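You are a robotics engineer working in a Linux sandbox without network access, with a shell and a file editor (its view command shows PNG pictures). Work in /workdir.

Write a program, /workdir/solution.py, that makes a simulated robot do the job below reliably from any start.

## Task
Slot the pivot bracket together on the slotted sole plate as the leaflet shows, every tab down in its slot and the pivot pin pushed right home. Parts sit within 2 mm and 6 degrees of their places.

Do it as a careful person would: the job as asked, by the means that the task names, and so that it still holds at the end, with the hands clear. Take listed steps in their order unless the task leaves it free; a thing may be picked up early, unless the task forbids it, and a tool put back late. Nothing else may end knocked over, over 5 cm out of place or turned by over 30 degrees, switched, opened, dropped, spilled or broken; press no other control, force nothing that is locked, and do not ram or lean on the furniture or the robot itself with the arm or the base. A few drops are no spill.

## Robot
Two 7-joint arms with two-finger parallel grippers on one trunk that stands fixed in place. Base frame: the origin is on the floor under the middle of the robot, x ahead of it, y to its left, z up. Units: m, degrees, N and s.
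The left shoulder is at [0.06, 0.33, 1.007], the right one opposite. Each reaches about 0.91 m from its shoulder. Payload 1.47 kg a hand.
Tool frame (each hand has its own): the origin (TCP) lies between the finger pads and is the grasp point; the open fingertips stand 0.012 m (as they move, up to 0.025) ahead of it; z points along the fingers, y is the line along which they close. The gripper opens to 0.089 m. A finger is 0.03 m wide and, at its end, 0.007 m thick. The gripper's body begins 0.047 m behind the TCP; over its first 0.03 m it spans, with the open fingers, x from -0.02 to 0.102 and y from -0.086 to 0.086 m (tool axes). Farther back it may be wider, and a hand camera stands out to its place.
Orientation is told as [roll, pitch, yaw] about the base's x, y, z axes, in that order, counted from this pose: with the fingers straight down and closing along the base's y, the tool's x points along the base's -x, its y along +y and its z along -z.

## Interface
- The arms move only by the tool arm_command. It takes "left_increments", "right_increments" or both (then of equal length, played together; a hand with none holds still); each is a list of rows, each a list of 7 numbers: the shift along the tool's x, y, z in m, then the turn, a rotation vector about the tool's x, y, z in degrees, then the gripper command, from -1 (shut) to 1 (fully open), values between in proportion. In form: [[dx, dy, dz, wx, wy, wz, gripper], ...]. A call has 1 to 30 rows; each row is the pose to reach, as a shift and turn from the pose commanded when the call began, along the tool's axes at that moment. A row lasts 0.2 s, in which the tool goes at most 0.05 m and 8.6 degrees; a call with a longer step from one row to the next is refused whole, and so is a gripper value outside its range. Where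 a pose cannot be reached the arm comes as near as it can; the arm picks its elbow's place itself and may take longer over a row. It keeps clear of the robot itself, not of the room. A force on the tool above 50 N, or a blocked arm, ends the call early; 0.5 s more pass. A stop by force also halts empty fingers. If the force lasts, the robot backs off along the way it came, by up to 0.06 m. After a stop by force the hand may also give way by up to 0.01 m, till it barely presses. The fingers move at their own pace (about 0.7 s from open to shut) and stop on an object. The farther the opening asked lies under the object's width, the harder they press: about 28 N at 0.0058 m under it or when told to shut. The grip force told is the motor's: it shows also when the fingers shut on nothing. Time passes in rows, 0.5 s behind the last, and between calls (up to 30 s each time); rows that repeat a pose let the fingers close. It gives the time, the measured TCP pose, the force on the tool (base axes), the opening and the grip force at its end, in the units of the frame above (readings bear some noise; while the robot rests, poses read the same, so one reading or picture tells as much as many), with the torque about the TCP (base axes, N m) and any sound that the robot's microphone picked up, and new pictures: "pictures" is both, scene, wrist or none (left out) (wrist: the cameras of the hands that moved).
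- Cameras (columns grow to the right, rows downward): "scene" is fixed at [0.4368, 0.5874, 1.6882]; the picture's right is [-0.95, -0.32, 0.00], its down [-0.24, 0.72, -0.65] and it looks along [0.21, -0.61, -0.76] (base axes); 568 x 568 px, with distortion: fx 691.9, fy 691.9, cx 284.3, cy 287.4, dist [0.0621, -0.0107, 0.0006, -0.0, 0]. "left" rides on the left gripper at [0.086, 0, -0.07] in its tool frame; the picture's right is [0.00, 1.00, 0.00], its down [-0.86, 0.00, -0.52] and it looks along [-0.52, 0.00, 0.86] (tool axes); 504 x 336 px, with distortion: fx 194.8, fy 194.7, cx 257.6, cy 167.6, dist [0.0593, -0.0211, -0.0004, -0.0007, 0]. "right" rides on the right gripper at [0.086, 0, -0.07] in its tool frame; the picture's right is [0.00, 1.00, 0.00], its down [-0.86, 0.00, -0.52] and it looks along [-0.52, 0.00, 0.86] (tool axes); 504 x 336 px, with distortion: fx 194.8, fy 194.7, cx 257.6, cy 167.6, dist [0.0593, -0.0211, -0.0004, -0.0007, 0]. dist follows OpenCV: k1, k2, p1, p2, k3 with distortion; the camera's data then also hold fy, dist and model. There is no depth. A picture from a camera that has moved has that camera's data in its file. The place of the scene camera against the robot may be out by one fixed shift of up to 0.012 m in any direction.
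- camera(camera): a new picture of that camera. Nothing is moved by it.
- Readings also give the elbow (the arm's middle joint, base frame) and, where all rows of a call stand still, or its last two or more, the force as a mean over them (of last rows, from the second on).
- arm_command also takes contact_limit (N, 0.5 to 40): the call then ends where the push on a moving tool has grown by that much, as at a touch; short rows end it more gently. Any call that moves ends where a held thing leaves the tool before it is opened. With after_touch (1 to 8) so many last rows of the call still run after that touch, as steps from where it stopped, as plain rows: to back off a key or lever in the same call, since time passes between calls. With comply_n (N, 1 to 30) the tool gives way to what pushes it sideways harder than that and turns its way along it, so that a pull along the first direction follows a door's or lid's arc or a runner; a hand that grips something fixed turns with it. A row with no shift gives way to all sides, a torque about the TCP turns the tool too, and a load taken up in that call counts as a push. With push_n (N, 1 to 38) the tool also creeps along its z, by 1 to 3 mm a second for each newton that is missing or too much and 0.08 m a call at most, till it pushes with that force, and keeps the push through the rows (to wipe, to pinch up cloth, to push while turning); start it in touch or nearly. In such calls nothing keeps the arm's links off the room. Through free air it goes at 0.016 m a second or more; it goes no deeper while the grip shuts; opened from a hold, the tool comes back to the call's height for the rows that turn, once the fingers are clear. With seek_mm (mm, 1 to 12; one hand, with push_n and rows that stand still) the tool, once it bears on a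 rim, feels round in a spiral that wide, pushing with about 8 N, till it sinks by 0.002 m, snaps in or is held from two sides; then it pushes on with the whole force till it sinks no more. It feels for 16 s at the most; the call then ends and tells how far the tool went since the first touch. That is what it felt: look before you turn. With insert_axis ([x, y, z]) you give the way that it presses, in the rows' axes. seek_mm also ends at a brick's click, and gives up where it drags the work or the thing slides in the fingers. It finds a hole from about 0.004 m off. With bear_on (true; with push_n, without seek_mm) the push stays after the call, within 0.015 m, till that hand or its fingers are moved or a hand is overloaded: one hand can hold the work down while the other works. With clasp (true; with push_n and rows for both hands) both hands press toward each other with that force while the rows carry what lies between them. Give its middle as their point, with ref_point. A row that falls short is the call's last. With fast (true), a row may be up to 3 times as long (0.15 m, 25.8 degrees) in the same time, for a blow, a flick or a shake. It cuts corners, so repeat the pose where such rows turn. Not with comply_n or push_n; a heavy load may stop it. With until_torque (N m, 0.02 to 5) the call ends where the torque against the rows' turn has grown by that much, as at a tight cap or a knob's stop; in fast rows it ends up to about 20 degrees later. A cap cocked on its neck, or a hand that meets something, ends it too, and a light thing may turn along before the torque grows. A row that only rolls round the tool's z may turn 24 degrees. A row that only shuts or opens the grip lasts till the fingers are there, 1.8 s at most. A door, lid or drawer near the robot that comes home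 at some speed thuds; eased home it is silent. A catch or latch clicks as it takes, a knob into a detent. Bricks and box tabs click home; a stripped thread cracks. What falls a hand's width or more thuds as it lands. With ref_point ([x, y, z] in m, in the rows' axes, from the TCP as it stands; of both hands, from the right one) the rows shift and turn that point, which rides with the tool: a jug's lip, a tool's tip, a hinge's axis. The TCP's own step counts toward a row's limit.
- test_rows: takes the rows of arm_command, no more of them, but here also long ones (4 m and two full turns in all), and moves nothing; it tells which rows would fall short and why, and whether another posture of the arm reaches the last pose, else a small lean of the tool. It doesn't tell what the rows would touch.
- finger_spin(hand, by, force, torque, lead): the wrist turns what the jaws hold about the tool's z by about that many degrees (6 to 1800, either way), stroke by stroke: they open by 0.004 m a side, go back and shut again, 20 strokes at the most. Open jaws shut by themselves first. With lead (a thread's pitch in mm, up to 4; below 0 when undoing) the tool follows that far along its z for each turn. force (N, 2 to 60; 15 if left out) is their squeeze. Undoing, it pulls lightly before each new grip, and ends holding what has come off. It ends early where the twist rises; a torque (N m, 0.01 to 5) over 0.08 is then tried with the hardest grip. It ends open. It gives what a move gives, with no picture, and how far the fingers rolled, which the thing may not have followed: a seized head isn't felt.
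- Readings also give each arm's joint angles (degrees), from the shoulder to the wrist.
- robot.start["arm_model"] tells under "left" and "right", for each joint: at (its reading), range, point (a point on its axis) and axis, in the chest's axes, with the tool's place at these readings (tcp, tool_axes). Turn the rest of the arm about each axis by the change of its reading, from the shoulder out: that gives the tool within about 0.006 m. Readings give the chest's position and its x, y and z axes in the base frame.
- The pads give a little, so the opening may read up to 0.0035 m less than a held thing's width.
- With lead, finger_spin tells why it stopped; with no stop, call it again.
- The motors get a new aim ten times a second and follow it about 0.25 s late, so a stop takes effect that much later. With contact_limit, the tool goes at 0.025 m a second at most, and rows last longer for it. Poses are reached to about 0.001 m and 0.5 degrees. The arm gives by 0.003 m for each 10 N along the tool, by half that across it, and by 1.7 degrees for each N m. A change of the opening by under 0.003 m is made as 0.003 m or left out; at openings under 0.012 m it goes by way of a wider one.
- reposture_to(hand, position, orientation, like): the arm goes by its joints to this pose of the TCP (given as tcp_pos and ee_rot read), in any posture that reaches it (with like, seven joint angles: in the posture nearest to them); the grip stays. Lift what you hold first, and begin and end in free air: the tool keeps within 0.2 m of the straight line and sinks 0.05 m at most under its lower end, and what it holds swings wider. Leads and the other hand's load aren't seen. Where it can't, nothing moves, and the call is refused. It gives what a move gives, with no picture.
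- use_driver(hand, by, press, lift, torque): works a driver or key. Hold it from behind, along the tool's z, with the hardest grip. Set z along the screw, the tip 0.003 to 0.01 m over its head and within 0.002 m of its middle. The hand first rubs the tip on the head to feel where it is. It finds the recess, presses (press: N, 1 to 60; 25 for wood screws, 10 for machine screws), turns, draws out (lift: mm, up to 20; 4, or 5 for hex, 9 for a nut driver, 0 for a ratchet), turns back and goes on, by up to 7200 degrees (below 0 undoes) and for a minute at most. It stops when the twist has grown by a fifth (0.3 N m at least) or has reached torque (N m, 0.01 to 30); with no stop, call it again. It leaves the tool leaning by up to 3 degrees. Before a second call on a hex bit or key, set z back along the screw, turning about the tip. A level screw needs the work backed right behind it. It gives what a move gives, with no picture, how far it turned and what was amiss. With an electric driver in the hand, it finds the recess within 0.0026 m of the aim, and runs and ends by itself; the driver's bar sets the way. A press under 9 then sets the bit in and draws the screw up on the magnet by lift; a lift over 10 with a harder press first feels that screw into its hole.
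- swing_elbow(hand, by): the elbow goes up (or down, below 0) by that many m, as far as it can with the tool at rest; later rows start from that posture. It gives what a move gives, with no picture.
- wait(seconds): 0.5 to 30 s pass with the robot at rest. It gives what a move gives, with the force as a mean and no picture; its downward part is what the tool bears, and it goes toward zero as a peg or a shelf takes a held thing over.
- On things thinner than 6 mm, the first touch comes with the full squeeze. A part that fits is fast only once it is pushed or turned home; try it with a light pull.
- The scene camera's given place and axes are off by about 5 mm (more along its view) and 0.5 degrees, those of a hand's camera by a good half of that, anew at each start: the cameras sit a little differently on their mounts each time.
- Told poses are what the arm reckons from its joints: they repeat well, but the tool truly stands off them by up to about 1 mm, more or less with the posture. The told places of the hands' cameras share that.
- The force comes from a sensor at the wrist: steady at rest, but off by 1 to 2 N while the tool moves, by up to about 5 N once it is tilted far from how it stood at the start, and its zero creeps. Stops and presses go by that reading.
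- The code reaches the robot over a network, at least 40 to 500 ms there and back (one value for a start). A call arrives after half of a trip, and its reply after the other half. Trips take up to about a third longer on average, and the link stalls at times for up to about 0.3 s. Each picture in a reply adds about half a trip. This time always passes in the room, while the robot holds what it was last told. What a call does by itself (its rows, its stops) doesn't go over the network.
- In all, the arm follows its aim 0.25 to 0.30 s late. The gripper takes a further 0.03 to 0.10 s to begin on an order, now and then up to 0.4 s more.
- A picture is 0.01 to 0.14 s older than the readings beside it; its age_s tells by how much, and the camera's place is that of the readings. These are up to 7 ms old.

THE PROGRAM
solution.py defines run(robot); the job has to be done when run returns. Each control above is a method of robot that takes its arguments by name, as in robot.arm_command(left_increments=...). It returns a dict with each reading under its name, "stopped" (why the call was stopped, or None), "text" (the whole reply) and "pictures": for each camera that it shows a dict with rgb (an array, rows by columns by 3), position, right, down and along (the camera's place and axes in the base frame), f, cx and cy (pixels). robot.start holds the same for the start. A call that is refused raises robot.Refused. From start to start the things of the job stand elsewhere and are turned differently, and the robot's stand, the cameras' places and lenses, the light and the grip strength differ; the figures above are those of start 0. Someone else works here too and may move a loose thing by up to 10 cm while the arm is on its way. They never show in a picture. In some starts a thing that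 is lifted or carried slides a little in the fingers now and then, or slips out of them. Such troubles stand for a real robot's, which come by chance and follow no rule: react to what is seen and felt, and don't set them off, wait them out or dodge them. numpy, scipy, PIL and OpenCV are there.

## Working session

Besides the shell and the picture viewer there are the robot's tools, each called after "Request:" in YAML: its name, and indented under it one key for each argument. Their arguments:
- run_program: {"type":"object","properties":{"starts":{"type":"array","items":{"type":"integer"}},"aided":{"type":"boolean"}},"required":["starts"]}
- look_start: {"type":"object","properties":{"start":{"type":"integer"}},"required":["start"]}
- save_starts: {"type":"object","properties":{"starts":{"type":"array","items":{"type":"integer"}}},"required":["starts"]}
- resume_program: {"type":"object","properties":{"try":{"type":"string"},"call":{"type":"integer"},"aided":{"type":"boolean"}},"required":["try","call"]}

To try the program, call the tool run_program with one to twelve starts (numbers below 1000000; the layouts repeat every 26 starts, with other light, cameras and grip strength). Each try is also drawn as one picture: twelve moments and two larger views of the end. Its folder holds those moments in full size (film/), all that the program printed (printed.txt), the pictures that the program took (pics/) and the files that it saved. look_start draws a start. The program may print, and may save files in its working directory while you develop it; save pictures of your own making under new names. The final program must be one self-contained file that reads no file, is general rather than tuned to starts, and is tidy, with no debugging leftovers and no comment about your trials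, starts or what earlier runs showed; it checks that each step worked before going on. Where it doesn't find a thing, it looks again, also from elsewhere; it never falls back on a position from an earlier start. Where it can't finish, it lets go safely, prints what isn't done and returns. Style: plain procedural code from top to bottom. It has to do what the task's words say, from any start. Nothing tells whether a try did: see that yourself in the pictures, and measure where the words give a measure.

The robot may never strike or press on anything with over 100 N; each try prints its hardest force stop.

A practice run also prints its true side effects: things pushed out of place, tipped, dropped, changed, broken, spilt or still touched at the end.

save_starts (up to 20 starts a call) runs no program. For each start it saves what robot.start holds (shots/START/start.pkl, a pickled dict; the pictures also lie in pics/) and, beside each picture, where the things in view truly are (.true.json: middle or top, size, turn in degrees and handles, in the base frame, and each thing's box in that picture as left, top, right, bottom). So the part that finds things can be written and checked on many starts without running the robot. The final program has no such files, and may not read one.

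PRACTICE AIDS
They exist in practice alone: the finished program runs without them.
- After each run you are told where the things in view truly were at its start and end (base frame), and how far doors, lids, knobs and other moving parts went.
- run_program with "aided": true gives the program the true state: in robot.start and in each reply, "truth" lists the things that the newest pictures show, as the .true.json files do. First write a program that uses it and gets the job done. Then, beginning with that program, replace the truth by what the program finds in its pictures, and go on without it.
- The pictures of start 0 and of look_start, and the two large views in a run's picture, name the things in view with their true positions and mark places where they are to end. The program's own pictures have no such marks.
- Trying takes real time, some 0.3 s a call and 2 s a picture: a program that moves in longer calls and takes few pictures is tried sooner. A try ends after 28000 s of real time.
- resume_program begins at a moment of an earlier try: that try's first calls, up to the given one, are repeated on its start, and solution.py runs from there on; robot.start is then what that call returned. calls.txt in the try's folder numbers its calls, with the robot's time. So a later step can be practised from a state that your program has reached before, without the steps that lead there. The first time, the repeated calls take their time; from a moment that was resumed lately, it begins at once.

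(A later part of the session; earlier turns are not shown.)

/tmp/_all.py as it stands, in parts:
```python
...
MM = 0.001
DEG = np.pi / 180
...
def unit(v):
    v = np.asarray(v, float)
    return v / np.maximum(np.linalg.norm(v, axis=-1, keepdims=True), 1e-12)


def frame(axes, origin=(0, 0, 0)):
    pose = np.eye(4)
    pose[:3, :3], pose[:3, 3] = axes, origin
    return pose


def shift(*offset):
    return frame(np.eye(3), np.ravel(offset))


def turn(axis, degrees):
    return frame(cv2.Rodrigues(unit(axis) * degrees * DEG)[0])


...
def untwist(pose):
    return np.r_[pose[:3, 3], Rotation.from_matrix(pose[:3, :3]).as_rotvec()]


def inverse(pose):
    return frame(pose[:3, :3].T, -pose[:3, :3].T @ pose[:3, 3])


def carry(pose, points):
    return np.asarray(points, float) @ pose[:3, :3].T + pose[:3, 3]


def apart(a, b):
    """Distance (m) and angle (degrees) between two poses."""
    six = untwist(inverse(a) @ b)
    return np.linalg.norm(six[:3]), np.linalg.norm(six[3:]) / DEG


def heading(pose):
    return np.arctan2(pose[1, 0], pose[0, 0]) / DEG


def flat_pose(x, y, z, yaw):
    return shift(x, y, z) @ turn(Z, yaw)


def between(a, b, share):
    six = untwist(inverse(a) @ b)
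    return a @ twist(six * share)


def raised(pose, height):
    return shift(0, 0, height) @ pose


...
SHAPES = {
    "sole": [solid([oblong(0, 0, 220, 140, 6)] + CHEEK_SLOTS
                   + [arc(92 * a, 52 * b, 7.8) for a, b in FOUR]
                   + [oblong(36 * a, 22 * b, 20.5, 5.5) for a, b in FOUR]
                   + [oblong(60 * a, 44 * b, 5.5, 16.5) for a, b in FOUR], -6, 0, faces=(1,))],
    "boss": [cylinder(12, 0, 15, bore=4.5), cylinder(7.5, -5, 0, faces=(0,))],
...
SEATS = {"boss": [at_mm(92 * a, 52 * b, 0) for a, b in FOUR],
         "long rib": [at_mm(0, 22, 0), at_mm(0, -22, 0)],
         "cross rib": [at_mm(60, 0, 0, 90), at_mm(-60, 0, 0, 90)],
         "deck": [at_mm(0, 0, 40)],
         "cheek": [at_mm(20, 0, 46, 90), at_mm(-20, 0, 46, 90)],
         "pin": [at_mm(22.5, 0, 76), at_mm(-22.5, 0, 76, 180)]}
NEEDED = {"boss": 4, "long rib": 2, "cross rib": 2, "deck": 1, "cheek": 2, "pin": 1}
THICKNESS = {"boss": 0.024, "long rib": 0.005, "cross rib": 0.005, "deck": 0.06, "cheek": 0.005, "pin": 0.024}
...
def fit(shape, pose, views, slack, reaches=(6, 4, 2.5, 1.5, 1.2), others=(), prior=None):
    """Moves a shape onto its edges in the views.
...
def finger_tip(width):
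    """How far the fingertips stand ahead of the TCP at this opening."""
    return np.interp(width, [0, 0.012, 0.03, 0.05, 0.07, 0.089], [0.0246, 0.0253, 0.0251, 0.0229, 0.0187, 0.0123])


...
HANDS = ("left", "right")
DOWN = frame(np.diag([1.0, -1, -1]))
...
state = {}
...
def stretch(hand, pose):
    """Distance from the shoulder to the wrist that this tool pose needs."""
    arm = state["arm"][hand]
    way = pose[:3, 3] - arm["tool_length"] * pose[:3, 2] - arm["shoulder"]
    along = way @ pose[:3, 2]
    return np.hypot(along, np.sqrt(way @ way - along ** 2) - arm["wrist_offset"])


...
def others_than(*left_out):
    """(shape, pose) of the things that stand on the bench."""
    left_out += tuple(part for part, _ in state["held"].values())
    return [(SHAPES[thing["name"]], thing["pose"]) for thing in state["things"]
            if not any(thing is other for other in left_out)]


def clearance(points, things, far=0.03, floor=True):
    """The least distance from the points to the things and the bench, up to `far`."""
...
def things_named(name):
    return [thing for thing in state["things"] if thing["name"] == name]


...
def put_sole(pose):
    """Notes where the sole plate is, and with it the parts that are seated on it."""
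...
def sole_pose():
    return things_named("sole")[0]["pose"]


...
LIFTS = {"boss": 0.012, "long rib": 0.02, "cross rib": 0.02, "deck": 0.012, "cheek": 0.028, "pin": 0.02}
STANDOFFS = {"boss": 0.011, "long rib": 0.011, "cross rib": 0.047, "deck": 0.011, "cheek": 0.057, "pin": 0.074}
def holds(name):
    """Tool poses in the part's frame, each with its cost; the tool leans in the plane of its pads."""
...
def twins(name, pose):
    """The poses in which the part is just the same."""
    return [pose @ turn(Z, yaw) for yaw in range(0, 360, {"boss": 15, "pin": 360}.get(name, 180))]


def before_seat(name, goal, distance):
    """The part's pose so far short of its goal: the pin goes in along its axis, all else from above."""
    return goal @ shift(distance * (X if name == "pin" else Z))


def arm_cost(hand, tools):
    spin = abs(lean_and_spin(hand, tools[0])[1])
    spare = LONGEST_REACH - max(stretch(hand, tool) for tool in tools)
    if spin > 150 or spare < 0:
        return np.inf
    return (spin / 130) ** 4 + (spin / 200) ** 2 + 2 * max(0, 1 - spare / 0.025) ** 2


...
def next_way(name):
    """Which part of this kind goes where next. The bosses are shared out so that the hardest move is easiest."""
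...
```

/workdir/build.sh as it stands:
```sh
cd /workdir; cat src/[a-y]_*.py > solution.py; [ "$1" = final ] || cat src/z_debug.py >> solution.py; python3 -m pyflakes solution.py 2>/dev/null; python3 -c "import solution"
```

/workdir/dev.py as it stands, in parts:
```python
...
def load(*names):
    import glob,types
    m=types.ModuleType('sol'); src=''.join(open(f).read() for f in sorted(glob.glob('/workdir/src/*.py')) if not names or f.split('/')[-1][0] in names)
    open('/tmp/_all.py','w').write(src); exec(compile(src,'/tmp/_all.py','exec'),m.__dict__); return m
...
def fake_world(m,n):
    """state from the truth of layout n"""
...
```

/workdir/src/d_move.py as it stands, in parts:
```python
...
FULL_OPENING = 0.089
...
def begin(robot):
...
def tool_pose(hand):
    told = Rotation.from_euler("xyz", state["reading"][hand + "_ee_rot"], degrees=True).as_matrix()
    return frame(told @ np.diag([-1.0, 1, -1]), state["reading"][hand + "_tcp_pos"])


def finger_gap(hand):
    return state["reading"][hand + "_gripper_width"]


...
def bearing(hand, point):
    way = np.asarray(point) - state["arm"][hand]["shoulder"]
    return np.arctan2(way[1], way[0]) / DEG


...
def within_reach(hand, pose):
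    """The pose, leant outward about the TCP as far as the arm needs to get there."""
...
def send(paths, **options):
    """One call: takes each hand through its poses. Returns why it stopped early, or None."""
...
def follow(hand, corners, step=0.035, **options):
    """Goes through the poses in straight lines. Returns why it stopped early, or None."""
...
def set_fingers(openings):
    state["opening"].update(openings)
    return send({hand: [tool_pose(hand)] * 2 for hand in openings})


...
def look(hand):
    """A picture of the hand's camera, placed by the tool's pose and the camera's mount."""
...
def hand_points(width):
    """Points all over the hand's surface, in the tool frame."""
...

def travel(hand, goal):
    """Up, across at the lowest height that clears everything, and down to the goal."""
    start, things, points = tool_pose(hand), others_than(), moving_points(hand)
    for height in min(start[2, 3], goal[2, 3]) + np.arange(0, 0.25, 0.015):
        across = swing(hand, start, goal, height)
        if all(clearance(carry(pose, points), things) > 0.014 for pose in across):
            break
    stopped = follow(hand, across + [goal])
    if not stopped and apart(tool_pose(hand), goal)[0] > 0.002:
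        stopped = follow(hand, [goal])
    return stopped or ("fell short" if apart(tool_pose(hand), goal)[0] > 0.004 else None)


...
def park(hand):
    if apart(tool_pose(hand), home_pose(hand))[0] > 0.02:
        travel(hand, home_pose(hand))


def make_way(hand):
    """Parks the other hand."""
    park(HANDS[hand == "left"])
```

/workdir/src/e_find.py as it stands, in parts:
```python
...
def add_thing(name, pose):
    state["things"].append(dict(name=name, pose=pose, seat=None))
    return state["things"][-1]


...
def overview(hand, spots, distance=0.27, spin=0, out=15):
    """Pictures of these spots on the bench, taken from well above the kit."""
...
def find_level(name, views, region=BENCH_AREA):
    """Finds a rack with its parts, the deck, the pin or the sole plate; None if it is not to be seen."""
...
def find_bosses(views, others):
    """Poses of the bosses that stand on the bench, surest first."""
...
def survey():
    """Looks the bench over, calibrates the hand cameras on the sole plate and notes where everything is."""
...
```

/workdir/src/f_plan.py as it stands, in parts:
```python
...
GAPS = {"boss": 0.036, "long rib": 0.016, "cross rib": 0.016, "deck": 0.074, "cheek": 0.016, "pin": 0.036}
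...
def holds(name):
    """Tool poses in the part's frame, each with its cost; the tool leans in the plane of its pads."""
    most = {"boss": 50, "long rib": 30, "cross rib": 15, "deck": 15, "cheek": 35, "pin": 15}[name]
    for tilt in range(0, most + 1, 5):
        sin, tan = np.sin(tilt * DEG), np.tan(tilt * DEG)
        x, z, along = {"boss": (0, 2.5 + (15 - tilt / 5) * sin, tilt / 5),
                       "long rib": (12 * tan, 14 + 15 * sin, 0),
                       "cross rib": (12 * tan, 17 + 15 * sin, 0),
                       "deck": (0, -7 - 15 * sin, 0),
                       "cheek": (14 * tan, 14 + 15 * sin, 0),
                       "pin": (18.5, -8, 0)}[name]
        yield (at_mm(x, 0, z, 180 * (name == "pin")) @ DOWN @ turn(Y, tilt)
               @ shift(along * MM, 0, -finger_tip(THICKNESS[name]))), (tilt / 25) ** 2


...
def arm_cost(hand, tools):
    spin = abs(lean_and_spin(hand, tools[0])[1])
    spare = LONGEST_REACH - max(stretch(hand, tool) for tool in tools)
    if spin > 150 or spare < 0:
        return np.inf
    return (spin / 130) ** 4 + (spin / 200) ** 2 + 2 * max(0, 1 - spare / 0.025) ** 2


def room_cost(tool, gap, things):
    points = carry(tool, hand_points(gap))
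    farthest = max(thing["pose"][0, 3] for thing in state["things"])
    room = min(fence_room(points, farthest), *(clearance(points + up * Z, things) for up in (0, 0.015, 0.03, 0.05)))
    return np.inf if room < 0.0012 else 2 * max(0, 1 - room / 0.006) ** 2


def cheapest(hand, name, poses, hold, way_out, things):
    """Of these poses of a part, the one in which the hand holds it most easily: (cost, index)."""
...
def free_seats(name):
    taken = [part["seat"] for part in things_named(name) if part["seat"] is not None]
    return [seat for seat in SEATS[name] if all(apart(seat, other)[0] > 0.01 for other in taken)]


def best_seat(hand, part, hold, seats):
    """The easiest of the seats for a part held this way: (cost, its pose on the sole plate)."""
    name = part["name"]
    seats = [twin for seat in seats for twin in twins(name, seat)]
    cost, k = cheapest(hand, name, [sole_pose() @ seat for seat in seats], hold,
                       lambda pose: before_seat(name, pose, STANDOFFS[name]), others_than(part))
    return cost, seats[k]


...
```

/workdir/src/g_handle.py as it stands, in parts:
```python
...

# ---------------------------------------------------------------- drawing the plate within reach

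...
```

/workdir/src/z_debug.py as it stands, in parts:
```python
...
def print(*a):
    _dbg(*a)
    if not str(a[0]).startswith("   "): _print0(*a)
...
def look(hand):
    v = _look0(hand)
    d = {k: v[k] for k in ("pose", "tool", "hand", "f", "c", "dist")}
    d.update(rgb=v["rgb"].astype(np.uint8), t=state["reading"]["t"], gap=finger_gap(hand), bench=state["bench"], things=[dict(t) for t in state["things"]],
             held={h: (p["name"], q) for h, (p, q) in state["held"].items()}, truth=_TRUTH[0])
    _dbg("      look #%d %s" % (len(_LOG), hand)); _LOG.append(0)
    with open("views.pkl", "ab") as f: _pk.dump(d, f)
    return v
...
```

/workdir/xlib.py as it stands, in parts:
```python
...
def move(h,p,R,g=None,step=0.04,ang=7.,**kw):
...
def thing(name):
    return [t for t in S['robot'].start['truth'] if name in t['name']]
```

Request:
resume_program:
  try: "009_start0"
  call: 109
  aided: true

```text
start 0: the program ran to its end; ended at 365 s after 47 calls; force stops 0; side effects: none; picture: runs/015_start0/film.png
truly, at the start (base frame, m): slotted sole plate middle [0.733, -0.075, 0.743], turned -100.0 degrees; long rib middle [0.71, 0.195, 0.771], turned -90.0 degrees; sloped cross rib middle [0.61, 0.195, 0.769], turned -90.0 degrees; round-topped cheek plate middle [0.765, -0.247, 0.799], turned -90.0 degrees; long rib middle [0.76, 0.195, 0.771], turned -90.0 degrees; sloped cross rib middle [0.66, 0.195, 0.769], turned -90.0 degrees; round-topped cheek plate middle [0.765, -0.333, 0.799], turned -90.0 degrees; narrow deck plate middle [0.67, -0.29, 0.765], turned -90.0 degrees; threaded weld boss middle [0.586, 0.064, 0.75], turned 154.0 degrees; threaded weld boss middle [0.612, -0.049, 0.75], turned 84.0 degrees;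 threaded weld boss middle [0.555, -0.119, 0.75], turned -117.0 degrees; threaded weld boss middle [0.557, -0.165, 0.75], turned 4.0 degrees; pivot pin middle [0.584, -0.29, 0.764], turned 0.0 degrees; blue stop pin middle [0.587, 0.516, 0.768], turned -90.0 degrees; blue stop pin middle [0.587, 0.46, 0.768], turned -90.0 degrees; orange star knob middle [0.57, 0.585, 0.754], turned 0.0 degrees
truly, at the end (base frame, m): slotted sole plate middle [0.741, -0.077, 0.743], turned -106.0 degrees; long rib middle [0.71, 0.195, 0.771], turned -90.0 degrees; sloped cross rib middle [0.61, 0.195, 0.769], turned -90.0 degrees; round-topped cheek plate middle [0.765, -0.247, 0.799], turned -90.0 degrees; long rib middle [0.76, 0.195, 0.771], turned -90.0 degrees; sloped cross rib middle [0.66, 0.195, 0.769], turned -90.0 degrees; round-topped cheek plate middle [0.765, -0.333, 0.799], turned -90.0 degrees; narrow deck plate middle [0.67, -0.29, 0.765], turned -90.0 degrees; threaded weld boss middle [0.596, 0.035, 0.75], turned 159.0 degrees; threaded weld boss middle [0.804, -0.15, 0.752], turned -106.0 degrees; threaded weld boss middle [0.772, -0.003, 0.758], turned 125.0 degrees; threaded weld boss middle [0.796, 0.005, 0.758], turned 96.0 degrees; bracket leaflet middle [0.956, 0.001, 0.873], turned -94.0 degrees
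3.0), ([0.722, -0.182, 0.751], 0), ([0.697, 0.027, 0.751], 0), ([0.793, -0.013, 0.751], 0)]
5 [-1.1  2.  -3.8] [-6.4  0.1 10.2]  [([0.733, -0.073, 0.743], -101.0), ([0.767, -0.172, 0.751], 0), ([0.7, 0.027, 0.751], 0), ([0.801, 0.008, 0.751], 0)]
6 [-44.3  12.2  -4.7] [ 5.5 -0.5  6.1]  [([0.708, -0.076, 0.743], -111.0), ([0.782, -0.15, 0.752], 90), ([0.746, -0.006, 0.758], 90), ([0.771, -0.001, 0.758], 43)]
7 [-1.   2.4 -4.2] [-7.3 -0.5 11.8]  [([0.731, -0.071, 0.743], -100.0), ([0.799, -0.15, 0.752], 90), ([0.753, 0.005, 0.758], 90), ([0.777, 0.015, 0.758], 43)]
8 [-44.7  13.4  -4.4] [ 5.9 -0.2  7.2]  [([0.709, -0.076, 0.743], -112.0), ([0.799, -0.15, 0.752], 90), ([0.747, -0.007, 0.758], 90), ([0.772, -0.002, 0.758], 43)]
9 [-1.3  3.1 -4.6] [-7.5 -0.7 11.5]  [([0.732, -0.072, 0.743], -101.0), ([0.799, -0.15, 0.752], 90), ([0.756, 0.003, 0.758], 90), ([0.78, 0.013, 0.758], 43)]
10 [-44.6  13.9  -4.4] [4.7 0.2 8.2]  [([0.711, -0.078, 0.743], -114.0), ([0.799, -0.15, 0.752], 90), ([0.751, -0.01, 0.758], 90), ([0.776, -0.006, 0.758], 43)]
11 [-0.8  3.7 -4.8] [-7.8 -0.6 12.6]  [([0.734, -0.073, 0.743], -102.0), ([0.8, -0.15, 0.752], 90), ([0.759, 0.003, 0.758], 90), ([0.783, 0.012, 0.758], 43)]
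12 [-43.4  14.1  -4.1] [6.7 0.  7.2]  [([0.712, -0.079, 0.743], -114.0), ([0.8, -0.15, 0.752], 90), ([0.753, -0.01, 0.758], 90), ([0.779, -0.006, 0.758], 43)]
13 [-0.5  3.9 -5.1] [-7.3 -0.2 12.7]  [([0.736, -0.073, 0.743], -102.0), ([0.801, -0.15, 0.752], 90), ([0.762, 0.002, 0.758], 90), ([0.785, 0.011, 0.758], 43)]
14 [-42.9  14.4  -4.3] [ 6.6 -0.3  9.4]  [([0.714, -0.08, 0.743], -115.0), ([0.801, -0.15, 0.752], 90), ([0.756, -0.011, 0.758], 90), ([0.781, -0.008, 0.758], 43)]
15 [-0.3  4.2 -4.9] [-8.  -1.  14.1]  [([0.738, -0.074, 0.743], -103.0), ([0.802, -0.15, 0.752], 90), ([0.765, 0.0, 0.758], 90), ([0.789, 0.009, 0.758], 43)]
16 [-43.1  15.1  -4.3] [7.  0.4 8.6]  [([0.715, -0.081, 0.743], -117.0), ([0.802, -0.15, 0.752], 90), ([0.758, -0.013, 0.758], 90), ([0.784, -0.011, 0.758], 43)]
17 [-0.5  4.6 -5.5] [-8.2 -0.9 14.2]  [([0.74, -0.076, 0.743], -105.0), ([0.803, -0.15, 0.752], 90), ([0.768, -0.002, 0.758], 90), ([0.792, 0.007, 0.758], 43)]
18 [-41.6  15.2  -4.6] [ 7.6 -0.1 10.1]  [([0.717, -0.083, 0.743], -118.0), ([0.803, -0.15, 0.752], 90), ([0.762, -0.017, 0.758], 90), ([0.787, -0.013, 0.758], 43)]
19 [-1.2  5.4 -5.8] [-9.1 -0.2 14.4]  [([0.742, -0.077, 0.743], -106.0), ([0.804, -0.15, 0.752], 90), ([0.772, -0.003, 0.758], 90), ([0.796, 0.005, 0.758], 43)]
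```

```bash
cd /workdir && python3 - <<'EOF'
p='/workdir/src/g_handle.py'; s=open(p).read()
s=s[:s.index('# ---------------------------------------------------------------- drawing the plate within reach')].rstrip()+'\n'
open(p,'w').write(s)
EOF
cat > src/h_plate.py <<'EOF'


# ---------------------------------------------------------------- drawing the plate within reach

PLATE_RIM = np.array([(x, y, z) for x in range(-110, 111, 10) for y in range(-70, 71, 10) for z in (-3, 14)
                      if abs(x) == 110 or abs(y) == 70]) * MM
FINGER_CORNER = DOWN @ turn(Y, 40) @ shift(0.015, 0, -finger_tip(0))


def pick_options(part):
    """(cost, hand, hold) for each way in which an arm reaches the part, easiest first."""
    name = part["name"]
    options = [(cost + min(arm_cost(hand, [pose @ hold, raised(pose, LIFTS[name]) @ hold]) for pose in twins(name, part["pose"])),
                hand, hold) for hand in HANDS for hold, cost in holds(name)]
    return sorted((option for option in options if option[0] < np.inf), key=lambda option: option[0])


def building_cost(sole, options):
    """How hard the arms would find it to fill the seats of a plate that lies so."""
    total = 0
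    for name, parts in options.items():
        costs = np.full((len(parts), len(SEATS[name])), 50.0)
        for row, col in np.ndindex(costs.shape):
            for cost, hand, hold in parts[row]:
                for pose in twins(name, sole @ SEATS[name][col]) if cost < costs[row, col] else ():
                    tools = [pose @ hold, before_seat(name, pose, STANDOFFS[name]) @ hold]
                    costs[row, col] = min(costs[row, col], cost + 1.5 * arm_cost(hand, tools))
        total += costs[linear_sum_assignment(costs)].sum()
    return total


def in_the_way(route, point):
    """Whether a boss at this point would be touched by the plate."""
    return any(np.linalg.norm(np.maximum(np.abs(carry(inverse(pose), point)[:2]) - (0.11, 0.07), 0)) < 0.019 for pose in route)


def plate_routes():
    """Ways to slide the plate toward the robot, as lists of poses, the best first; staying put is one of them."""
    start, yaw = sole_pose()[:3, 3], heading(sole_pose())
    bosses = things_named("boss")
    fixed = others_than(*bosses, *things_named("sole"))
    options = {name: [pick_options(part) for part in things_named(name)] for name in NEEDED if name != "boss"}
    routes = []
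    for dx, dy, swing_by in itertools.product(np.arange(0, 0.6 - start[0], -0.02), np.arange(-0.03, 0.07, 0.03), (0, 20, -20)):
        route = [flat_pose(start[0] + dx * s, start[1] + dy * s, start[2], yaw + swing_by * s) for s in np.linspace(0, 1, 7)]
        effort = np.hypot(dx, dy) / 0.06 + abs(swing_by) / 40
        if effort > 0.01:
            rooms = [clearance(carry(pose, PLATE_RIM), fixed, floor=False) for pose in route[::2]]
            if min(rooms) < min(0.012, rooms[0] - 0.001) or rooms[-1] < 0.02 or carry(route[-1], PLATE_RIM)[:, 0].min() < 0.51:
                continue
            effort += 0.8 + 0.7 * sum(in_the_way(route, boss["pose"][:3, 3]) for boss in bosses)
        routes.append((effort + building_cost(route[-1], options), route))
    return sorted(routes, key=lambda entry: entry[0])
EOF
cat > t7.py <<'EOF'
from dev import *
import time
m=load(*'abcdefgh')
def desc(w):
    if not w: return 'NONE'
    h=w['hand']; b=m.sole_pose()@w['seat']@w['hold']
    return '%s%d/%d'%(h[0],round(np.degrees(np.arccos(-w['hold'][2,2]))),m.stretch(h,b)*1000)
for n in range(26):
    o=fake_world(m,n); t0=time.time(); R=m.plate_routes(); c,r=R[0]; t1=time.time()-t0
    stay=[c for c,q in R if m.apart(q[0],q[-1])[0]<1e-4 and m.apart(q[0],q[-1])[1]<1][0]
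    k=sum(m.in_the_way(r,b['pose'][:3,3]) for b in m.things_named('boss'))
    m.state['things']=[t for t in m.state['things'] if t['name']!='boss']
    m.put_sole(r[-1]); out=[]
    for name,kk in list(m.NEEDED.items())[1:]:
        for i in range(kk):
            w=m.next_way(name); out.append(desc(w))
            if w: w['part']['seat']=w['seat']; m.put_sole(m.sole_pose())
    print('%2d %.0fs stay %5.1f best %4.1f'%(n,t1,stay,c),np.round((r[-1][:2,3]-r[0][:2,3])*1e3),'%3d>%3d'%(m.heading(r[0])%180,m.heading(r[-1])%180),'x%.3f'%r[-1][0,3],'b%d'%k,' '.join(out),flush=True)
EOF
python3 t7.py
```

```text
 0 0s stay 109.5 best 11.0 [-60.  60.]  80> 80 x0.673 b1 l0/607 l20/624 l0/610 l10/609 r0/614 r0/605 r10/594 r0/594
 1 0s stay  10.4 best 10.3 [-40.   0.]  93> 93 x0.647 b1 l5/616 l20/615 l0/612 NONE r0/558 r5/533 r5/547 r0/550
 2 0s stay  60.8 best  9.4 [-60.  30.]   7>  7 x0.642 b0 l0/560 l10/548 l0/522 l0/623 r0/618 r5/593 r20/604 r0/585
 3 0s stay  59.8 best  9.5 [-40.  30.]  89> 89 x0.677 b0 l0/615 l20/616 l0/607 l10/627 r0/615 r0/608 r10/588 r0/601
 4 0s stay 107.1 best 11.0 [-60.  30.]  68> 88 x0.640 b1 l5/609 l20/615 l0/608 NONE r0/552 r5/526 r5/543 r0/541
 5 0s stay   8.5 best  8.5 [0. 0.]  83> 83 x0.687 b0 l0/604 l15/626 l0/607 l5/626 r10/615 r10/596 r20/589 r5/609
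 6 0s stay  10.7 best  9.5 [ 0. 30.]  88> 88 x0.676 b0 l5/609 l20/622 l0/613 l10/633 r0/608 r0/602 r10/582 r0/594
 7 0s stay   8.5 best  8.5 [0. 0.]  89> 89 x0.692 b0 l0/603 l15/619 l0/601 l10/612 r15/619 r10/606 r20/593 r10/614
 8 1s stay  60.1 best 10.3 [-60.   0.] 159>159 x0.685 b0 l15/613 l20/606 l0/624 NONE r0/592 r5/564 r5/595 r0/566
 9 0s stay  60.0 best  9.7 [-60.  30.]  67> 67 x0.637 b0 l0/580 l15/617 l0/596 l0/614 r0/577 r0/565 r10/568 r0/550
10 0s stay  14.3 best 11.4 [-40.   0.] 109>129 x0.674 b0 l20/610 l25/605 r0/547 r10/552 r0/567 r0/563 r15/517 r0/557
11 0s stay 110.9 best 10.3 [-80.  30.] 107> 87 x0.648 b0 l0/593 l15/604 l0/586 l5/624 r0/586 r0/579 r10/561 r0/570
12 0s stay  58.2 best  9.5 [-60.   0.]  73> 73 x0.646 b0 l0/590 l15/619 l0/599 l5/607 r0/584 r0/573 r10/570 r0/560
13 0s stay  11.2 best 10.2 [-40.   0.]  94> 94 x0.660 b1 l0/615 l15/614 l0/599 l10/636 r0/588 r0/584 r10/557 r0/579
14 1s stay 205.1 best 12.2 [-100.   30.]  30> 10 x0.641 b1 l0/607 l20/579 l0/580 NONE r0/567 r5/545 r5/584 r0/532
15 0s stay  57.7 best  9.3 [-40.  30.]  74> 74 x0.646 b0 l0/593 l15/620 l0/600 l5/612 r0/581 r0/571 r10/566 r0/558
16 0s stay  59.7 best 10.1 [-40.   0.]  84> 84 x0.672 b0 l5/614 l25/624 l0/619 l10/633 r0/599 r0/592 r10/574 r0/583
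17 0s stay  59.7 best 10.1 [-60.  30.]  88> 88 x0.653 b1 l0/598 l15/608 l0/590 l10/612 r0/589 r0/583 r10/563 r0/575
18 0s stay  10.1 best  9.2 [-20.   0.]  89> 89 x0.680 b0 l0/615 l20/617 l0/608 l10/627 r5/609 r5/593 r10/593 r0/605
19 0s stay  10.6 best 10.0 [-40.   0.]  99> 79 x0.657 b0 l0/608 l20/623 l0/610 l10/613 r0/587 r0/578 r10/567 r0/568
20 0s stay  13.1 best 10.3 [-60.   0.]  96> 96 x0.655 b1 l0/601 l15/599 l0/584 l10/623 r0/592 r0/588 r10/561 r0/583
21 0s stay  10.3 best  9.2 [-20.  30.]  10> 10 x0.634 b0 l0/589 l15/572 l0/561 l10/622 r0/571 r0/555 r10/581 r0/536
22 1s stay  66.7 best 11.9 [-80.  30.]  99> 79 x0.658 b1 l0/614 l25/623 l0/615 l10/619 r0/584 r0/575 r10/563 r0/565
23 0s stay  12.1 best 11.1 [-20.   0.] 151>151 x0.695 b0 l15/606 l15/608 l0/612 NONE r0/613 r0/604 r10/594 r0/593
24 0s stay  58.8 best 10.4 [-80.  30.]   3>  3 x0.628 b1 l0/573 l15/545 l0/537 l5/625 r0/577 r0/562 r10/579 r0/545
25 1s stay 109.0 best 10.6 [-80.  30.]  78> 78 x0.650 b1 l0/600 l15/622 l0/603 l5/623 r0/582 r0/573 r10/563 r0/561
```

```bash
cd /workdir && python3 - <<'EOF'
p='/workdir/src/f_plan.py'; s=open(p).read()
s=s.replace('"cross rib": 15, "deck": 15','"cross rib": 10, "deck": 15')
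s=s.replace('"cross rib": (12 * tan, 17 + 15 * sin, 0)','"cross rib": (10 * tan, 19 + 15 * sin, 0)')
s=s.replace('2 * max(0, 1 - spare / 0.025) ** 2','2 * max(0, 1 - spare / 0.04) ** 2')
s=s[:s.index('def best_seat(')]+'''def best_goal(hand, part, hold, goals):
    """The easiest of these goals for a part held this way: (cost, its pose there)."""
    name = part["name"]
    goals = [twin for goal in goals for twin in twins(name, goal)]
    cost, k = cheapest(hand, name, goals, hold, lambda pose: before_seat(name, pose, STANDOFFS[name]), others_than(part))
    return cost, goals[k]


def ways_to(part, goals):
    """For each goal, the easiest way to bring the part there, or None."""
    name, best = part["name"], [None] * len(goals)
    poses = twins(name, part["pose"])
    for (hold, cost), hand in itertools.product(holds(name), HANDS):
        bounds = [way["cost"] if way else np.inf for way in best]
        if cost < max(bounds):
            more, k = cheapest(hand, name, poses, hold, lambda pose: raised(pose, LIFTS[name]), others_than(part))
            for n in np.flatnonzero(cost + more < bounds):
                last, goal = best_goal(hand, part, hold, [goals[n]])
                if cost + more + last < bounds[n]:
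                    best[n] = dict(cost=cost + more + last, part=part, hand=hand, hold=hold, pose=poses[k], goal=goal)
    return best


def easiest(ways):
    return min(filter(None, ways), key=lambda way: way["cost"], default=None)


def next_way(name):
    """Which part of this kind goes where next. The seats are shared out so that no part is left with too hard a one."""
    goals = [sole_pose() @ seat for seat in free_seats(name)]
    ways = [ways_to(part, goals) for part in things_named(name) if part["seat"] is None]
    costs = np.array([[way["cost"] ** 2 if way else 1e4 for way in row] for row in ways]).reshape(len(ways), len(goals))
    return easiest(ways[row][col] for row, col in zip(*linear_sum_assignment(costs)))
'''
open(p,'w').write(s)

p='/workdir/src/h_plate.py'; s=open(p).read()
s=s.replace("effort = np.hypot(dx, dy) / 0.06 + abs(swing_by) / 40","effort = np.hypot(dx, dy) / 0.08 + abs(swing_by) / 40")
s=s.replace("effort += 0.8 + 0.7 * sum","effort += 0.5 + 0.7 * sum")
s=s.replace("    return sorted(routes, key=lambda entry: entry[0])\n","    return [route for _, route in sorted(routes, key=lambda entry: entry[0])]\n")
s+='''

def finger_paths(route):
    """Poses for both hands that draw the plate along the route by two of its corner holes, or None."""
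    things = others_than(*things_named("sole"), *things_named("boss"))
    choices = {hand: [] for hand in HANDS}
    for hand, seat, spin in itertools.product(HANDS, SEATS["boss"], (0, 25, -25)):
        holes = [(pose @ seat)[:3, 3] for pose in route]
        tools = [flat_pose(*hole, bearing(hand, hole) + spin) @ FINGER_CORNER for hole in holes]
        cost = arm_cost(hand, tools) + abs(spin) / 50 + 3 * holes[0][0]
        if cost < np.inf:
            choices[hand].append((cost + max(room_cost(raised(tool, 0.002), 0, things) for tool in tools[::3]), tools))
    points = hand_points(0)[::3]
    for left, right in sorted(itertools.product(*choices.values()), key=lambda pair: pair[0][0] + pair[1][0]):
        pairs = list(zip(left[1], right[1]))[::3]
        if left[0] + right[0] < np.inf and all(
                a[1, 3] - b[1, 3] > 0.07 and cKDTree(carry(a, points)).query(carry(b, points))[0].min() > 0.035 for a, b in pairs):
            return {"left": left[1], "right": right[1]}
    return None


def slide_plate(route, paths):
    for hand in HANDS:
        park(hand)
    for hand in HANDS:
        state["opening"][hand] = 0
        travel(hand, raised(paths[hand][0], 0.015))
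        follow(hand, [raised(paths[hand][0], -0.009)], contact_limit=4)
        if tool_pose(hand)[2, 3] > paths[hand][0][2, 3] - 0.0012:
            raise RuntimeError("a fingertip did not find its hole in the sole plate")
    offsets = {hand: shift(tool_pose(hand)[:3, 3] - paths[hand][0][:3, 3] - 0.004 * Z) for hand in HANDS}
    stopped = send({hand: [offsets[hand] @ between(a, b, share) for a, b in zip(tools, tools[1:]) for share in (0.25, 0.5, 0.75, 1)]
                    for hand, tools in paths.items()})
    behind = np.mean([tool_pose(hand)[:2, 3] - (offsets[hand] @ paths[hand][-1])[:2, 3] for hand in HANDS], 0)
    put_sole(shift(*behind, 0) @ route[-1])
    send({hand: [raised(tool_pose(hand), up) for up in (0.01, 0.025, 0.05)] for hand in HANDS})
    if stopped:
        raise RuntimeError("the sole plate stuck")


def bring_plate_near():
    """Slides the bare plate to where the arms can build on it; it is not slid with parts on it, as it may jolt."""
    for route in plate_routes()[:12]:
        if np.allclose(route[0], route[-1]):
            return
        paths = finger_paths(route)
        if paths:
            for boss in things_named("boss"):
                if in_the_way(route, boss["pose"][:3, 3]):
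                    set_aside(boss, route)
            slide_plate(route, paths)
            return review()
    raise RuntimeError("there is no room to slide the sole plate within reach")
'''
open(p,'w').write(s)

p='/workdir/src/d_move.py'; s=open(p).read()
s=s.replace('''def travel(hand, goal):
    """Up, across at the lowest height that clears everything, and down to the goal."""''','''def move(hand, corners, step=0.035):
    stopped = follow(hand, corners, step)
    if stopped:
        raise RuntimeError("a move was cut short (%s)" % stopped.split(";")[0])


def travel(hand, goal):
    """Up, across at the lowest height that clears everything, and down to the goal."""''')
s=s.replace('''    stopped = follow(hand, across + [goal])
    if not stopped and apart(tool_pose(hand), goal)[0] > 0.002:
        stopped = follow(hand, [goal])
    return stopped or ("fell short" if apart(tool_pose(hand), goal)[0] > 0.004 else None)
''','''    move(hand, across + [goal], 0.018 if hand in state["held"] else 0.035)
    if apart(tool_pose(hand), goal)[0] > 0.002:
        move(hand, [goal])
''')
open(p,'w').write(s)

p='/workdir/src/e_find.py'; s=open(p).read()
s+='''

def review():
    """Looks the bench over again and notes where the sole plate and the loose bosses are now."""
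    views = overview("left", [(0.6, 0.3), (0.8, 0.28), (0.8, 0.08), (0.6, 0.05)])
    views += overview("right", [(0.6, -0.32), (0.8, -0.33), (0.8, -0.13), (0.62, -0.1)])
    sole = things_named("sole")[0]
    found = fit(SHAPES["sole"], sole["pose"], views, (10, 10, 0.3, 0, 0, 5), (9, 6, 4, 2.5, 1.5), others_than(sole))
    print("   review sole", found["match"], found["count"])
    put_sole(found["pose"] if found["match"] > 0.4 else find_level("sole", views))
    state["things"] = [thing for thing in state["things"] if thing["name"] != "boss" or thing["seat"] is not None]
    for pose in find_bosses(views, others_than()):
        if all(apart(pose, boss["pose"])[0] > 0.02 for boss in things_named("boss")) and len(things_named("boss")) < 4:
            add_thing("boss", pose)
'''
open(p,'w').write(s)
EOF
cat > src/g_handle.py <<'EOF'


# ---------------------------------------------------------------- picking up and putting in

def force_on(hand):
    return np.array(state["reading"].get(hand + "_mean force", state["reading"][hand + "_force"]))


def six(a, b):
    return np.round(untwist(inverse(a) @ b) / [MM, MM, MM, DEG, DEG, DEG], 2)


def refit_sole(view):
    sole = things_named("sole")[0]
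    others = others_than(sole) + [(SHAPES[part["name"]], tool_pose(hand) @ in_hand)
                                  for hand, (part, in_hand) in state["held"].items()]
    found = fit(SHAPES["sole"], sole["pose"], [view], (6, 6, 1.5, 0.1, 0.1, 3), (5, 3, 2, 1.5, 1.2), others)
    print("   sole fit", round(found["match"], 2), found["count"], six(sole["pose"], found["pose"]))
    if found["match"] < 0.4:
        raise RuntimeError("the sole plate is not where it was")
    return found["pose"]


def squared(in_hand):
    """A part's pose in the tool frame once the pads have centred and squared it."""
    x, y = unit(in_hand[:3, 0] * [1, 0, 1]), np.sign(in_hand[1, 1]) * Y
    return frame(np.array([x, y, np.cross(x, y)]).T, in_hand[:3, 3] * [1, 0, 1])


def pick(way):
    part, hand, hold = way["part"], way["hand"], way["hold"]
    name = part["name"]
    part["pose"] = way["pose"]
    make_way(hand)
    state["opening"][hand] = FULL_OPENING
    travel(hand, within_reach(hand, raised(part["pose"] @ hold, 0.05)))
    found = fit(SHAPES[name], part["pose"], [look(hand)], (3, 3, 0.7, 0, 0, 0 if name == "boss" else 2), (4, 2.5, 1.5, 1.2), others_than(part))
    print("   part fit", name, round(found["match"], 2), found["count"], six(part["pose"], found["pose"]))
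    if found["match"] < 0.45:
        raise RuntimeError("the %s is not where it was" % name)
    part["pose"] = found["pose"]
    grasp = part["pose"] @ hold
    state["opening"][hand] = GAPS[name]
    move(hand, [raised(grasp, 0.035)] * 2)
    if follow(hand, [grasp], contact_limit=6):
        raise RuntimeError("the fingers met something on their way to the " + name)
    set_fingers({hand: 0})
    if abs(finger_gap(hand) - THICKNESS[name]) > 0.002:
        raise RuntimeError("the fingers missed the " + name)
    state["held"][hand] = (part, squared(inverse(tool_pose(hand)) @ part["pose"]))
    move(hand, [raised(tool_pose(hand), LIFTS[name])], step=0.008)


def let_go(hand, pose):
    part, _ = state["held"].pop(hand)
    part["pose"] = pose
    set_fingers({hand: GAPS[part["name"]]})
    move(hand, [within_reach(hand, raised(tool_pose(hand), 0.045))], step=0.015)


def set_aside(boss, route):
    """Stands a boss where the plate will not sweep."""
    level, others = boss["pose"][2, 3], others_than(boss)
    spots = [np.array([x, y, level]) for x in np.arange(0.54, 0.8, 0.02) for y in sole_pose()[1, 3] + np.arange(-0.24, 0.25, 0.02)]
    spots = [spot for spot in spots if not any(in_the_way(route, spot + 0.012 * way) for way in (X, -X, Y, -Y))
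             and clearance(spot + np.outer([0, 0.015], Z), others, 0.04, floor=False) > 0.035]
    spots.sort(key=lambda spot: np.linalg.norm(spot - boss["pose"][:3, 3]))
    way = easiest(ways_to(boss, [shift(spot) for spot in spots[:4]]))
    if way is None:
        raise RuntimeError("a boss lies in the sole plate's way")
    print("== aside", way["hand"], np.round(way["pose"][:3, 3], 3), np.round(way["goal"][:3, 3], 3))
    pick(way)
    hand = way["hand"]
    down = way["goal"] @ inverse(state["held"][hand][1])
    travel(hand, raised(down, 0.012))
    follow(hand, [raised(down, -0.003)], contact_limit=3)
    let_go(hand, way["goal"])


def place(hand, goal):
    part, in_hand = state["held"][hand]
    name = part["name"]
    seat = inverse(sole_pose()) @ goal
    travel(hand, before_seat(name, goal, STANDOFFS[name]) @ inverse(in_hand))
    view = look(hand)
    held = fit(SHAPES[name], tool_pose(hand) @ in_hand, [view], (3, 1, 3, 0.2, 3, 0.3), (6, 4, 2.5, 1.5, 1.2))
    print("   held fit", name, round(held["match"], 2), held["count"], six(tool_pose(hand) @ in_hand, held["pose"]))
    seen = inverse(tool_pose(hand)) @ held["pose"]
    in_hand = shift(0, seen[1, 3] - in_hand[1, 3], 0) @ in_hand
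    sole = refit_sole(view)
    put_sole(flat_pose(*sole[:3, 3], heading(sole)))
    goal = sole_pose() @ seat
    home = goal @ inverse(in_hand)
    way_in = -goal[:3, 0] if name == "pin" else -Z
    move(hand, [shift(-way_in * (STANDOFFS[name] - 0.002)) @ home])
    left = lambda: (home[:3, 3] - tool_pose(hand)[:3, 3]) @ way_in
    follow(hand, [shift(way_in * 0.004) @ home], step=0.005, contact_limit=3)
    for attempt in range(5):
        print("   left %.2f" % (left() / MM), six(goal, tool_pose(hand) @ in_hand))
        if left() < 0.0015:
            break
        axis = tool_pose(hand)[:3, :3].T @ way_in
        send({hand: [tool_pose(hand)]}, push_n=8, seek_mm=2, insert_axis=axis.tolist())
    else:
        raise RuntimeError("the %s would not go in" % name)
    part["seat"] = seat
    let_go(hand, goal)
    found = fit(SHAPES[name], goal, [look(hand)], (0.5, 0.5, 4, 2, 2, 0.5), (5, 3, 2, 1.5, 1.2), others_than(part))
    print("   seat fit", name, round(found["match"], 2), found["count"], six(goal, found["pose"]))
EOF
cat > src/y_main.py <<'EOF'


def recover():
    for hand in list(state["held"]):
        if finger_gap(hand) > 0.002:
            raise RuntimeError("still held")
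        del state["held"][hand]
    for hand in HANDS:
        if tool_pose(hand)[2, 3] < 0.85:
            state["opening"][hand] = 0.036
            move(hand, [within_reach(hand, raised(tool_pose(hand), 0.05))])
            look(hand)
    review()


def run(robot):
    begin(robot)
    try:
        survey()
        for k in range(3):
            try:
                bring_plate_near()
                break
            except RuntimeError as e:
                print("TROUBLE", state["reading"]["t"], e)
                recover()
        print("plate", np.round(sole_pose()[:3, 3], 3), round(heading(sole_pose())))
        for name, count in NEEDED.items():
            for _ in range(count + 3):
                if len(free_seats(name)) == len(SEATS[name]) - count:
                    break
                way = next_way(name)
                if way is None:
                    print("NO WAY for the " + name)
                    break
                print("   == " + name, way["hand"], np.round(way["pose"][:3, 3], 3), "tilt", round(np.arccos(-way["hold"][2, 2]) / DEG))
                try:
                    pick(way)
                    place(way["hand"], way["goal"])
                except RuntimeError as e:
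                    print("TROUBLE", state["reading"]["t"], name, e)
                    recover()
                    if name != "boss":
                        raise
    except RuntimeError as e:
        print("END", e)
    for hand in HANDS:
        if hand not in state["held"]:
            park(hand)
EOF
sed -i 's/held={h: (p\["name"\], q) for h, (p, q) in state\["held"\].items()}, truth/opening=dict(state["opening"]), held={h: (p["name"], q) for h, (p, q) in state["held"].items()}, truth/; s/things=\[dict(t) for t in state\["things"\]\]/things=[dict(t, **{"in hand": any(t is p for p, _ in state["held"].values())}) for t in state["things"]]/' src/z_debug.py
cat > t7.py <<'EOF'
from dev import *
import time
m=load(*'abcdefgh')
def desc(w):
    if not w: return 'NONE'
    h=w['hand']; b=w['goal']@w['hold']
    return '%s%d/%d'%(h[0],round(np.degrees(np.arccos(-w['hold'][2,2]))),m.stretch(h,b)*1000)
for n in range(26):
    o=fake_world(m,n); t0=time.time(); R=m.plate_routes()
    for j,r in enumerate(R[:12]):
        if np.allclose(r[0],r[-1]) or m.finger_paths(r): break
    t1=time.time()-t0
    k=sum(m.in_the_way(r,b['pose'][:3,3]) for b in m.things_named('boss'))
    m.state['things']=[t for t in m.state['things'] if t['name']!='boss']
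    m.put_sole(r[-1]); out=[]
    for name,kk in list(m.NEEDED.items())[1:]:
        for i in range(kk):
            w=m.next_way(name); out.append(desc(w))
            if w: w['part']['seat']=m.inverse(m.sole_pose())@w['goal']; m.put_sole(m.sole_pose())
    print('%2d %.0fs j%d'%(n,t1,j),np.round((r[-1][:2,3]-r[0][:2,3])*1e3),'%3d>%3d'%(m.heading(r[0])%180,m.heading(r[-1])%180),'x%.3f'%r[-1][0,3],'b%d'%k,' '.join(out),flush=True)
EOF
python3 t7.py; sh build.sh
```

```text
Traceback (most recent call last):
  File "/workdir/t7.py", line 18, in <module>
    w=m.next_way(name); out.append(desc(w))
  File "/tmp/_all.py", line 932, in next_way
    ways = [ways_to(part, goals) for part in things_named(name) if part["seat"] is None]
            ~~~~~~~^^^^^^^^^^^^^
  File "/tmp/_all.py", line 918, in ways_to
    for n in np.flatnonzero(cost + more < bounds):
                            ^^^^^^^^^^^^^^^^^^^^
TypeError: '<' not supported between instances of 'float' and 'list'
```

```bash
cd /workdir && sed -i 's/bounds = \[way\["cost"\] if way else np.inf for way in best\]/bounds = np.array([way["cost"] if way else np.inf for way in best])/' src/f_plan.py && python3 t7.py; sh build.sh
```

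```text
 0 1s j0 [-60.  60.]  80> 80 x0.673 b1 l10/592 l20/624 l0/610 l10/609 r5/600 r5/587 r10/594 r0/594
 1 1s j0 [-60.   0.]  93> 93 x0.627 b1 l5/600 l20/598 l0/595 r10/478 r0/540 r5/529 r5/515 r0/531
 2 1s j0 [-60.  30.]   7>  7 x0.642 b0 l0/584 l5/541 l0/523 l5/612 r5/597 r5/593 r20/604 r0/585
 3 1s j0 [-60.  30.]  89> 89 x0.657 b1 l0/597 l15/606 l0/589 l10/611 r0/597 r0/591 r10/571 r0/582
 4 1s j0 [-80.  30.]  68> 88 x0.620 b1 l0/606 l20/597 l0/592 r10/468 r0/534 r5/526 r5/508 r0/522
 5 1s j0 [-20.   0.]  83> 83 x0.667 b0 l10/613 l5/578 l0/589 l5/609 r5/610 r5/597 r15/588 r5/591
 6 1s j0 [-20.  30.]  88> 88 x0.656 b1 l0/603 l15/612 l0/595 l10/617 r0/590 r0/584 r10/564 r0/576
 7 1s j0 [-40.   0.]  89> 89 x0.652 b0 l0/568 l5/598 l0/564 l5/596 r5/605 r5/591 r15/577 r0/601
 8 1s j0 [-60.   0.] 159>159 x0.685 b0 l15/613 l20/606 l0/624 r10/610 r0/592 r5/595 r5/564 r0/566
 9 1s j0 [-60.  30.]  67> 87 x0.637 b0 l0/583 l10/602 l0/576 l5/614 r0/577 r0/590 r10/531 r0/561
10 1s j0 [-80.   0.] 109>109 x0.634 b0 l15/599 l25/593 r5/510 l5/604 r0/529 r0/533 r10/488 r0/535
11 1s j0 [-80.  30.] 107> 87 x0.648 b0 l0/593 l15/604 l0/586 l10/606 r0/586 r0/579 r10/561 r0/570
12 1s j0 [-80.   0.]  73> 73 x0.626 b0 l0/573 l15/601 l0/581 l0/612 r0/566 r0/584 r10/524 r0/542
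13 1s j0 [-60.  30.]  94> 74 x0.640 b1 l0/579 l15/607 l0/587 l5/597 r0/584 r0/573 r10/570 r0/560
14 1s j0 [-100.   30.]  30> 10 x0.641 b1 l5/591 l20/579 l0/580 r10/615 r0/567 r5/584 r5/545 r0/532
15 1s j0 [-60.  30.]  74> 74 x0.626 b0 l0/576 l15/603 l0/583 l5/596 r0/563 r0/580 r10/520 r0/540
16 1s j0 [-60.  30.]  84> 84 x0.652 b1 l0/591 l15/606 l0/588 l5/618 r0/594 r0/586 r10/572 r0/576
17 1s j0 [-80.  30.]  88> 88 x0.633 b1 l0/582 l10/599 l0/573 l5/614 r0/572 r0/585 r10/525 r0/557
18 1s j0 [-60.   0.]  89> 89 x0.640 b1 l0/580 l10/598 l0/572 l5/613 r0/584 r0/578 r10/559 r0/569
19 1s j0 [-60.  30.]  99> 99 x0.637 b1 l0/579 l10/586 l0/560 l5/620 r0/583 r0/579 r10/551 r0/574
20 1s j0 [-80.   0.]  96> 96 x0.635 b2 l0/584 l10/593 l0/567 l10/607 r0/574 r0/585 r10/528 r0/564
21 1s j0 [-20.  30.]  10> 10 x0.634 b0 l0/589 l10/587 l0/561 l10/621 r0/571 r0/593 r10/542 r0/536
22 1s j0 [-120.   30.]  99> 79 x0.618 b2 l0/581 l15/598 l0/580 l5/608 r0/548 r0/563 r10/503 r0/528
23 1s j0 [-80.  60.] 151>171 x0.635 b2 l0/597 l10/540 l0/534 l10/632 r0/586 r0/573 r10/578 r0/559
24 1s j0 [-80.  30.]   3>  3 x0.628 b1 l0/598 l10/536 l0/537 l10/614 r0/577 r0/562 r10/579 r0/545
25 1s j0 [-80.  30.]  78> 78 x0.650 b1 l15/622 l10/585 l0/603 l10/603 r0/582 r0/573 r10/563 r0/561
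```

Request:
run_program:
  starts: [0,5]
  aided: true

```text
start 0: the program ran to its end; ended at 533 s after 197 calls; force stops 0; side effects: ram boss on the floor; ram boss on the floor; ram deck is still touched; picture: runs/016_start0/film.png
truly, at the start (base frame, m): slotted sole plate middle [0.733, -0.075, 0.743], turned -100.0 degrees; long rib middle [0.71, 0.195, 0.771], turned -90.0 degrees; sloped cross rib middle [0.61, 0.195, 0.769], turned -90.0 degrees; round-topped cheek plate middle [0.765, -0.247, 0.799], turned -90.0 degrees; long rib middle [0.76, 0.195, 0.771], turned -90.0 degrees; sloped cross rib middle [0.66, 0.195, 0.769], turned -90.0 degrees; round-topped cheek plate middle [0.765, -0.333, 0.799], turned -90.0 degrees; narrow deck plate middle [0.67, -0.29, 0.765], turned -90.0 degrees; threaded weld boss middle [0.586, 0.064, 0.75], turned 154.0 degrees; threaded weld boss middle [0.612, -0.049, 0.75], turned 84.0 degrees; threaded weld boss middle [0.555, -0.119, 0.75], turned -117.0 degrees; threaded weld boss middle [0.557, -0.165, 0.75], turned 4.0 degrees; pivot pin middle [0.584, -0.29, 0.764], turned 0.0 degrees; blue stop pin middle [0.587, 0.516, 0.768], turned -90.0 degrees; blue stop pin middle [0.587, 0.46, 0.768], turned -90.0 degrees; orange star knob middle [0.57, 0.585, 0.754], turned 0.0 degrees
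truly, at the end (base frame, m): slotted sole plate middle [0.674, -0.011, 0.743], turned -102.0 degrees; long rib middle [0.696, -0.016, 0.766], turned -102.0 degrees; sloped cross rib middle [0.661, -0.07, 0.763], turned -11.0 degrees; long rib middle [0.651, -0.007, 0.766], turned -102.0 degrees; sloped cross rib middle [0.686, 0.047, 0.763], turned -12.0 degrees; narrow deck plate middle [0.678, -0.02, 0.799], turned -100.0 degrees; threaded weld boss middle [0.727, -0.206, 0.75], turned 33.0 degrees; threaded weld boss middle [0.756, 0.114, 0.752], turned 73.0 degrees; pivot pin middle [0.584, -0.29, 0.764], turned 0.0 degrees; bracket leaflet middle [0.956, 0.001, 0.873], turned -94.0 degrees
== aside right [ 0.612 -0.049  0.744] [ 0.54  -0.055  0.744]
plate [ 0.677 -0.02   0.745] 80
TROUBLE 532.2 deck the sole plate is not where it was
END still held

start 5: the program ran to its end; ended at 150 s after 70 calls; force stops 0; side effects: none; picture: runs/016_start5/film.png
truly, at the start (base frame, m): slotted sole plate middle [0.687, 0.018, 0.743], turned -97.0 degrees; long rib middle [0.71, 0.245, 0.771], turned -90.0 degrees; sloped cross rib middle [0.61, 0.245, 0.769], turned -90.0 degrees; round-topped cheek plate middle [0.765, -0.197, 0.799], turned -90.0 degrees; long rib middle [0.76, 0.245, 0.771], turned -90.0 degrees; sloped cross rib middle [0.66, 0.245, 0.769], turned -90.0 degrees; round-topped cheek plate middle [0.765, -0.283, 0.799], turned -90.0 degrees; narrow deck plate middle [0.67, -0.24, 0.765], turned -90.0 degrees; threaded weld boss middle [0.813, 0.133, 0.75], turned -102.0 degrees; threaded weld boss middle [0.562, -0.132, 0.75], turned -5.0 degrees; threaded weld boss middle [0.558, -0.083, 0.75], turned -180.0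 degrees; threaded weld boss middle [0.823, -0.079, 0.75], turned -161.0 degrees; pivot pin middle [0.584, -0.24, 0.764], turned 0.0 degrees
truly, at the end (base frame, m): slotted sole plate middle [0.671, 0.018, 0.743], turned -98.0 degrees; long rib middle [0.71, 0.245, 0.771], turned -90.0 degrees; sloped cross rib middle [0.61, 0.245, 0.769], turned -90.0 degrees; round-topped cheek plate middle [0.765, -0.197, 0.799], turned -90.0 degrees; long rib middle [0.76, 0.245, 0.771], turned -90.0 degrees; sloped cross rib middle [0.66, 0.245, 0.769], turned -90.0 degrees; round-topped cheek plate middle [0.765, -0.283, 0.799], turned -90.0 degrees; narrow deck plate middle [0.67, -0.24, 0.765], turned -90.0 degrees; threaded weld boss middle [0.813, 0.133, 0.75], turned -102.0 degrees; threaded weld boss middle [0.562, -0.132, 0.75], turned -5.0 degrees; threaded weld boss middle [0.558, -0.083, 0.75], turned -180.0 degrees; pivot pin middle [0.584, -0.24, 0.764], turned 0.0 degrees; blue stop pin middle [0.587, 0.454, 0.768], turned -90.0 degrees; blue stop pin middle [0.643, 0.454, 0.768], turned -90.0 degrees; blue stop pin middle [0.643, 0.51, 0.768], turned -90.0 degrees; short frame tube middle [0.76, 0.451, 0.752], turned 0.0 degrees
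TROUBLE 129.0 a move was cut short (stopped in row 5 (right hand): the arm was blocked (forearm on something outside))
END a move was cut short (stopped in row 6 (right hand): the arm was blocked)
```

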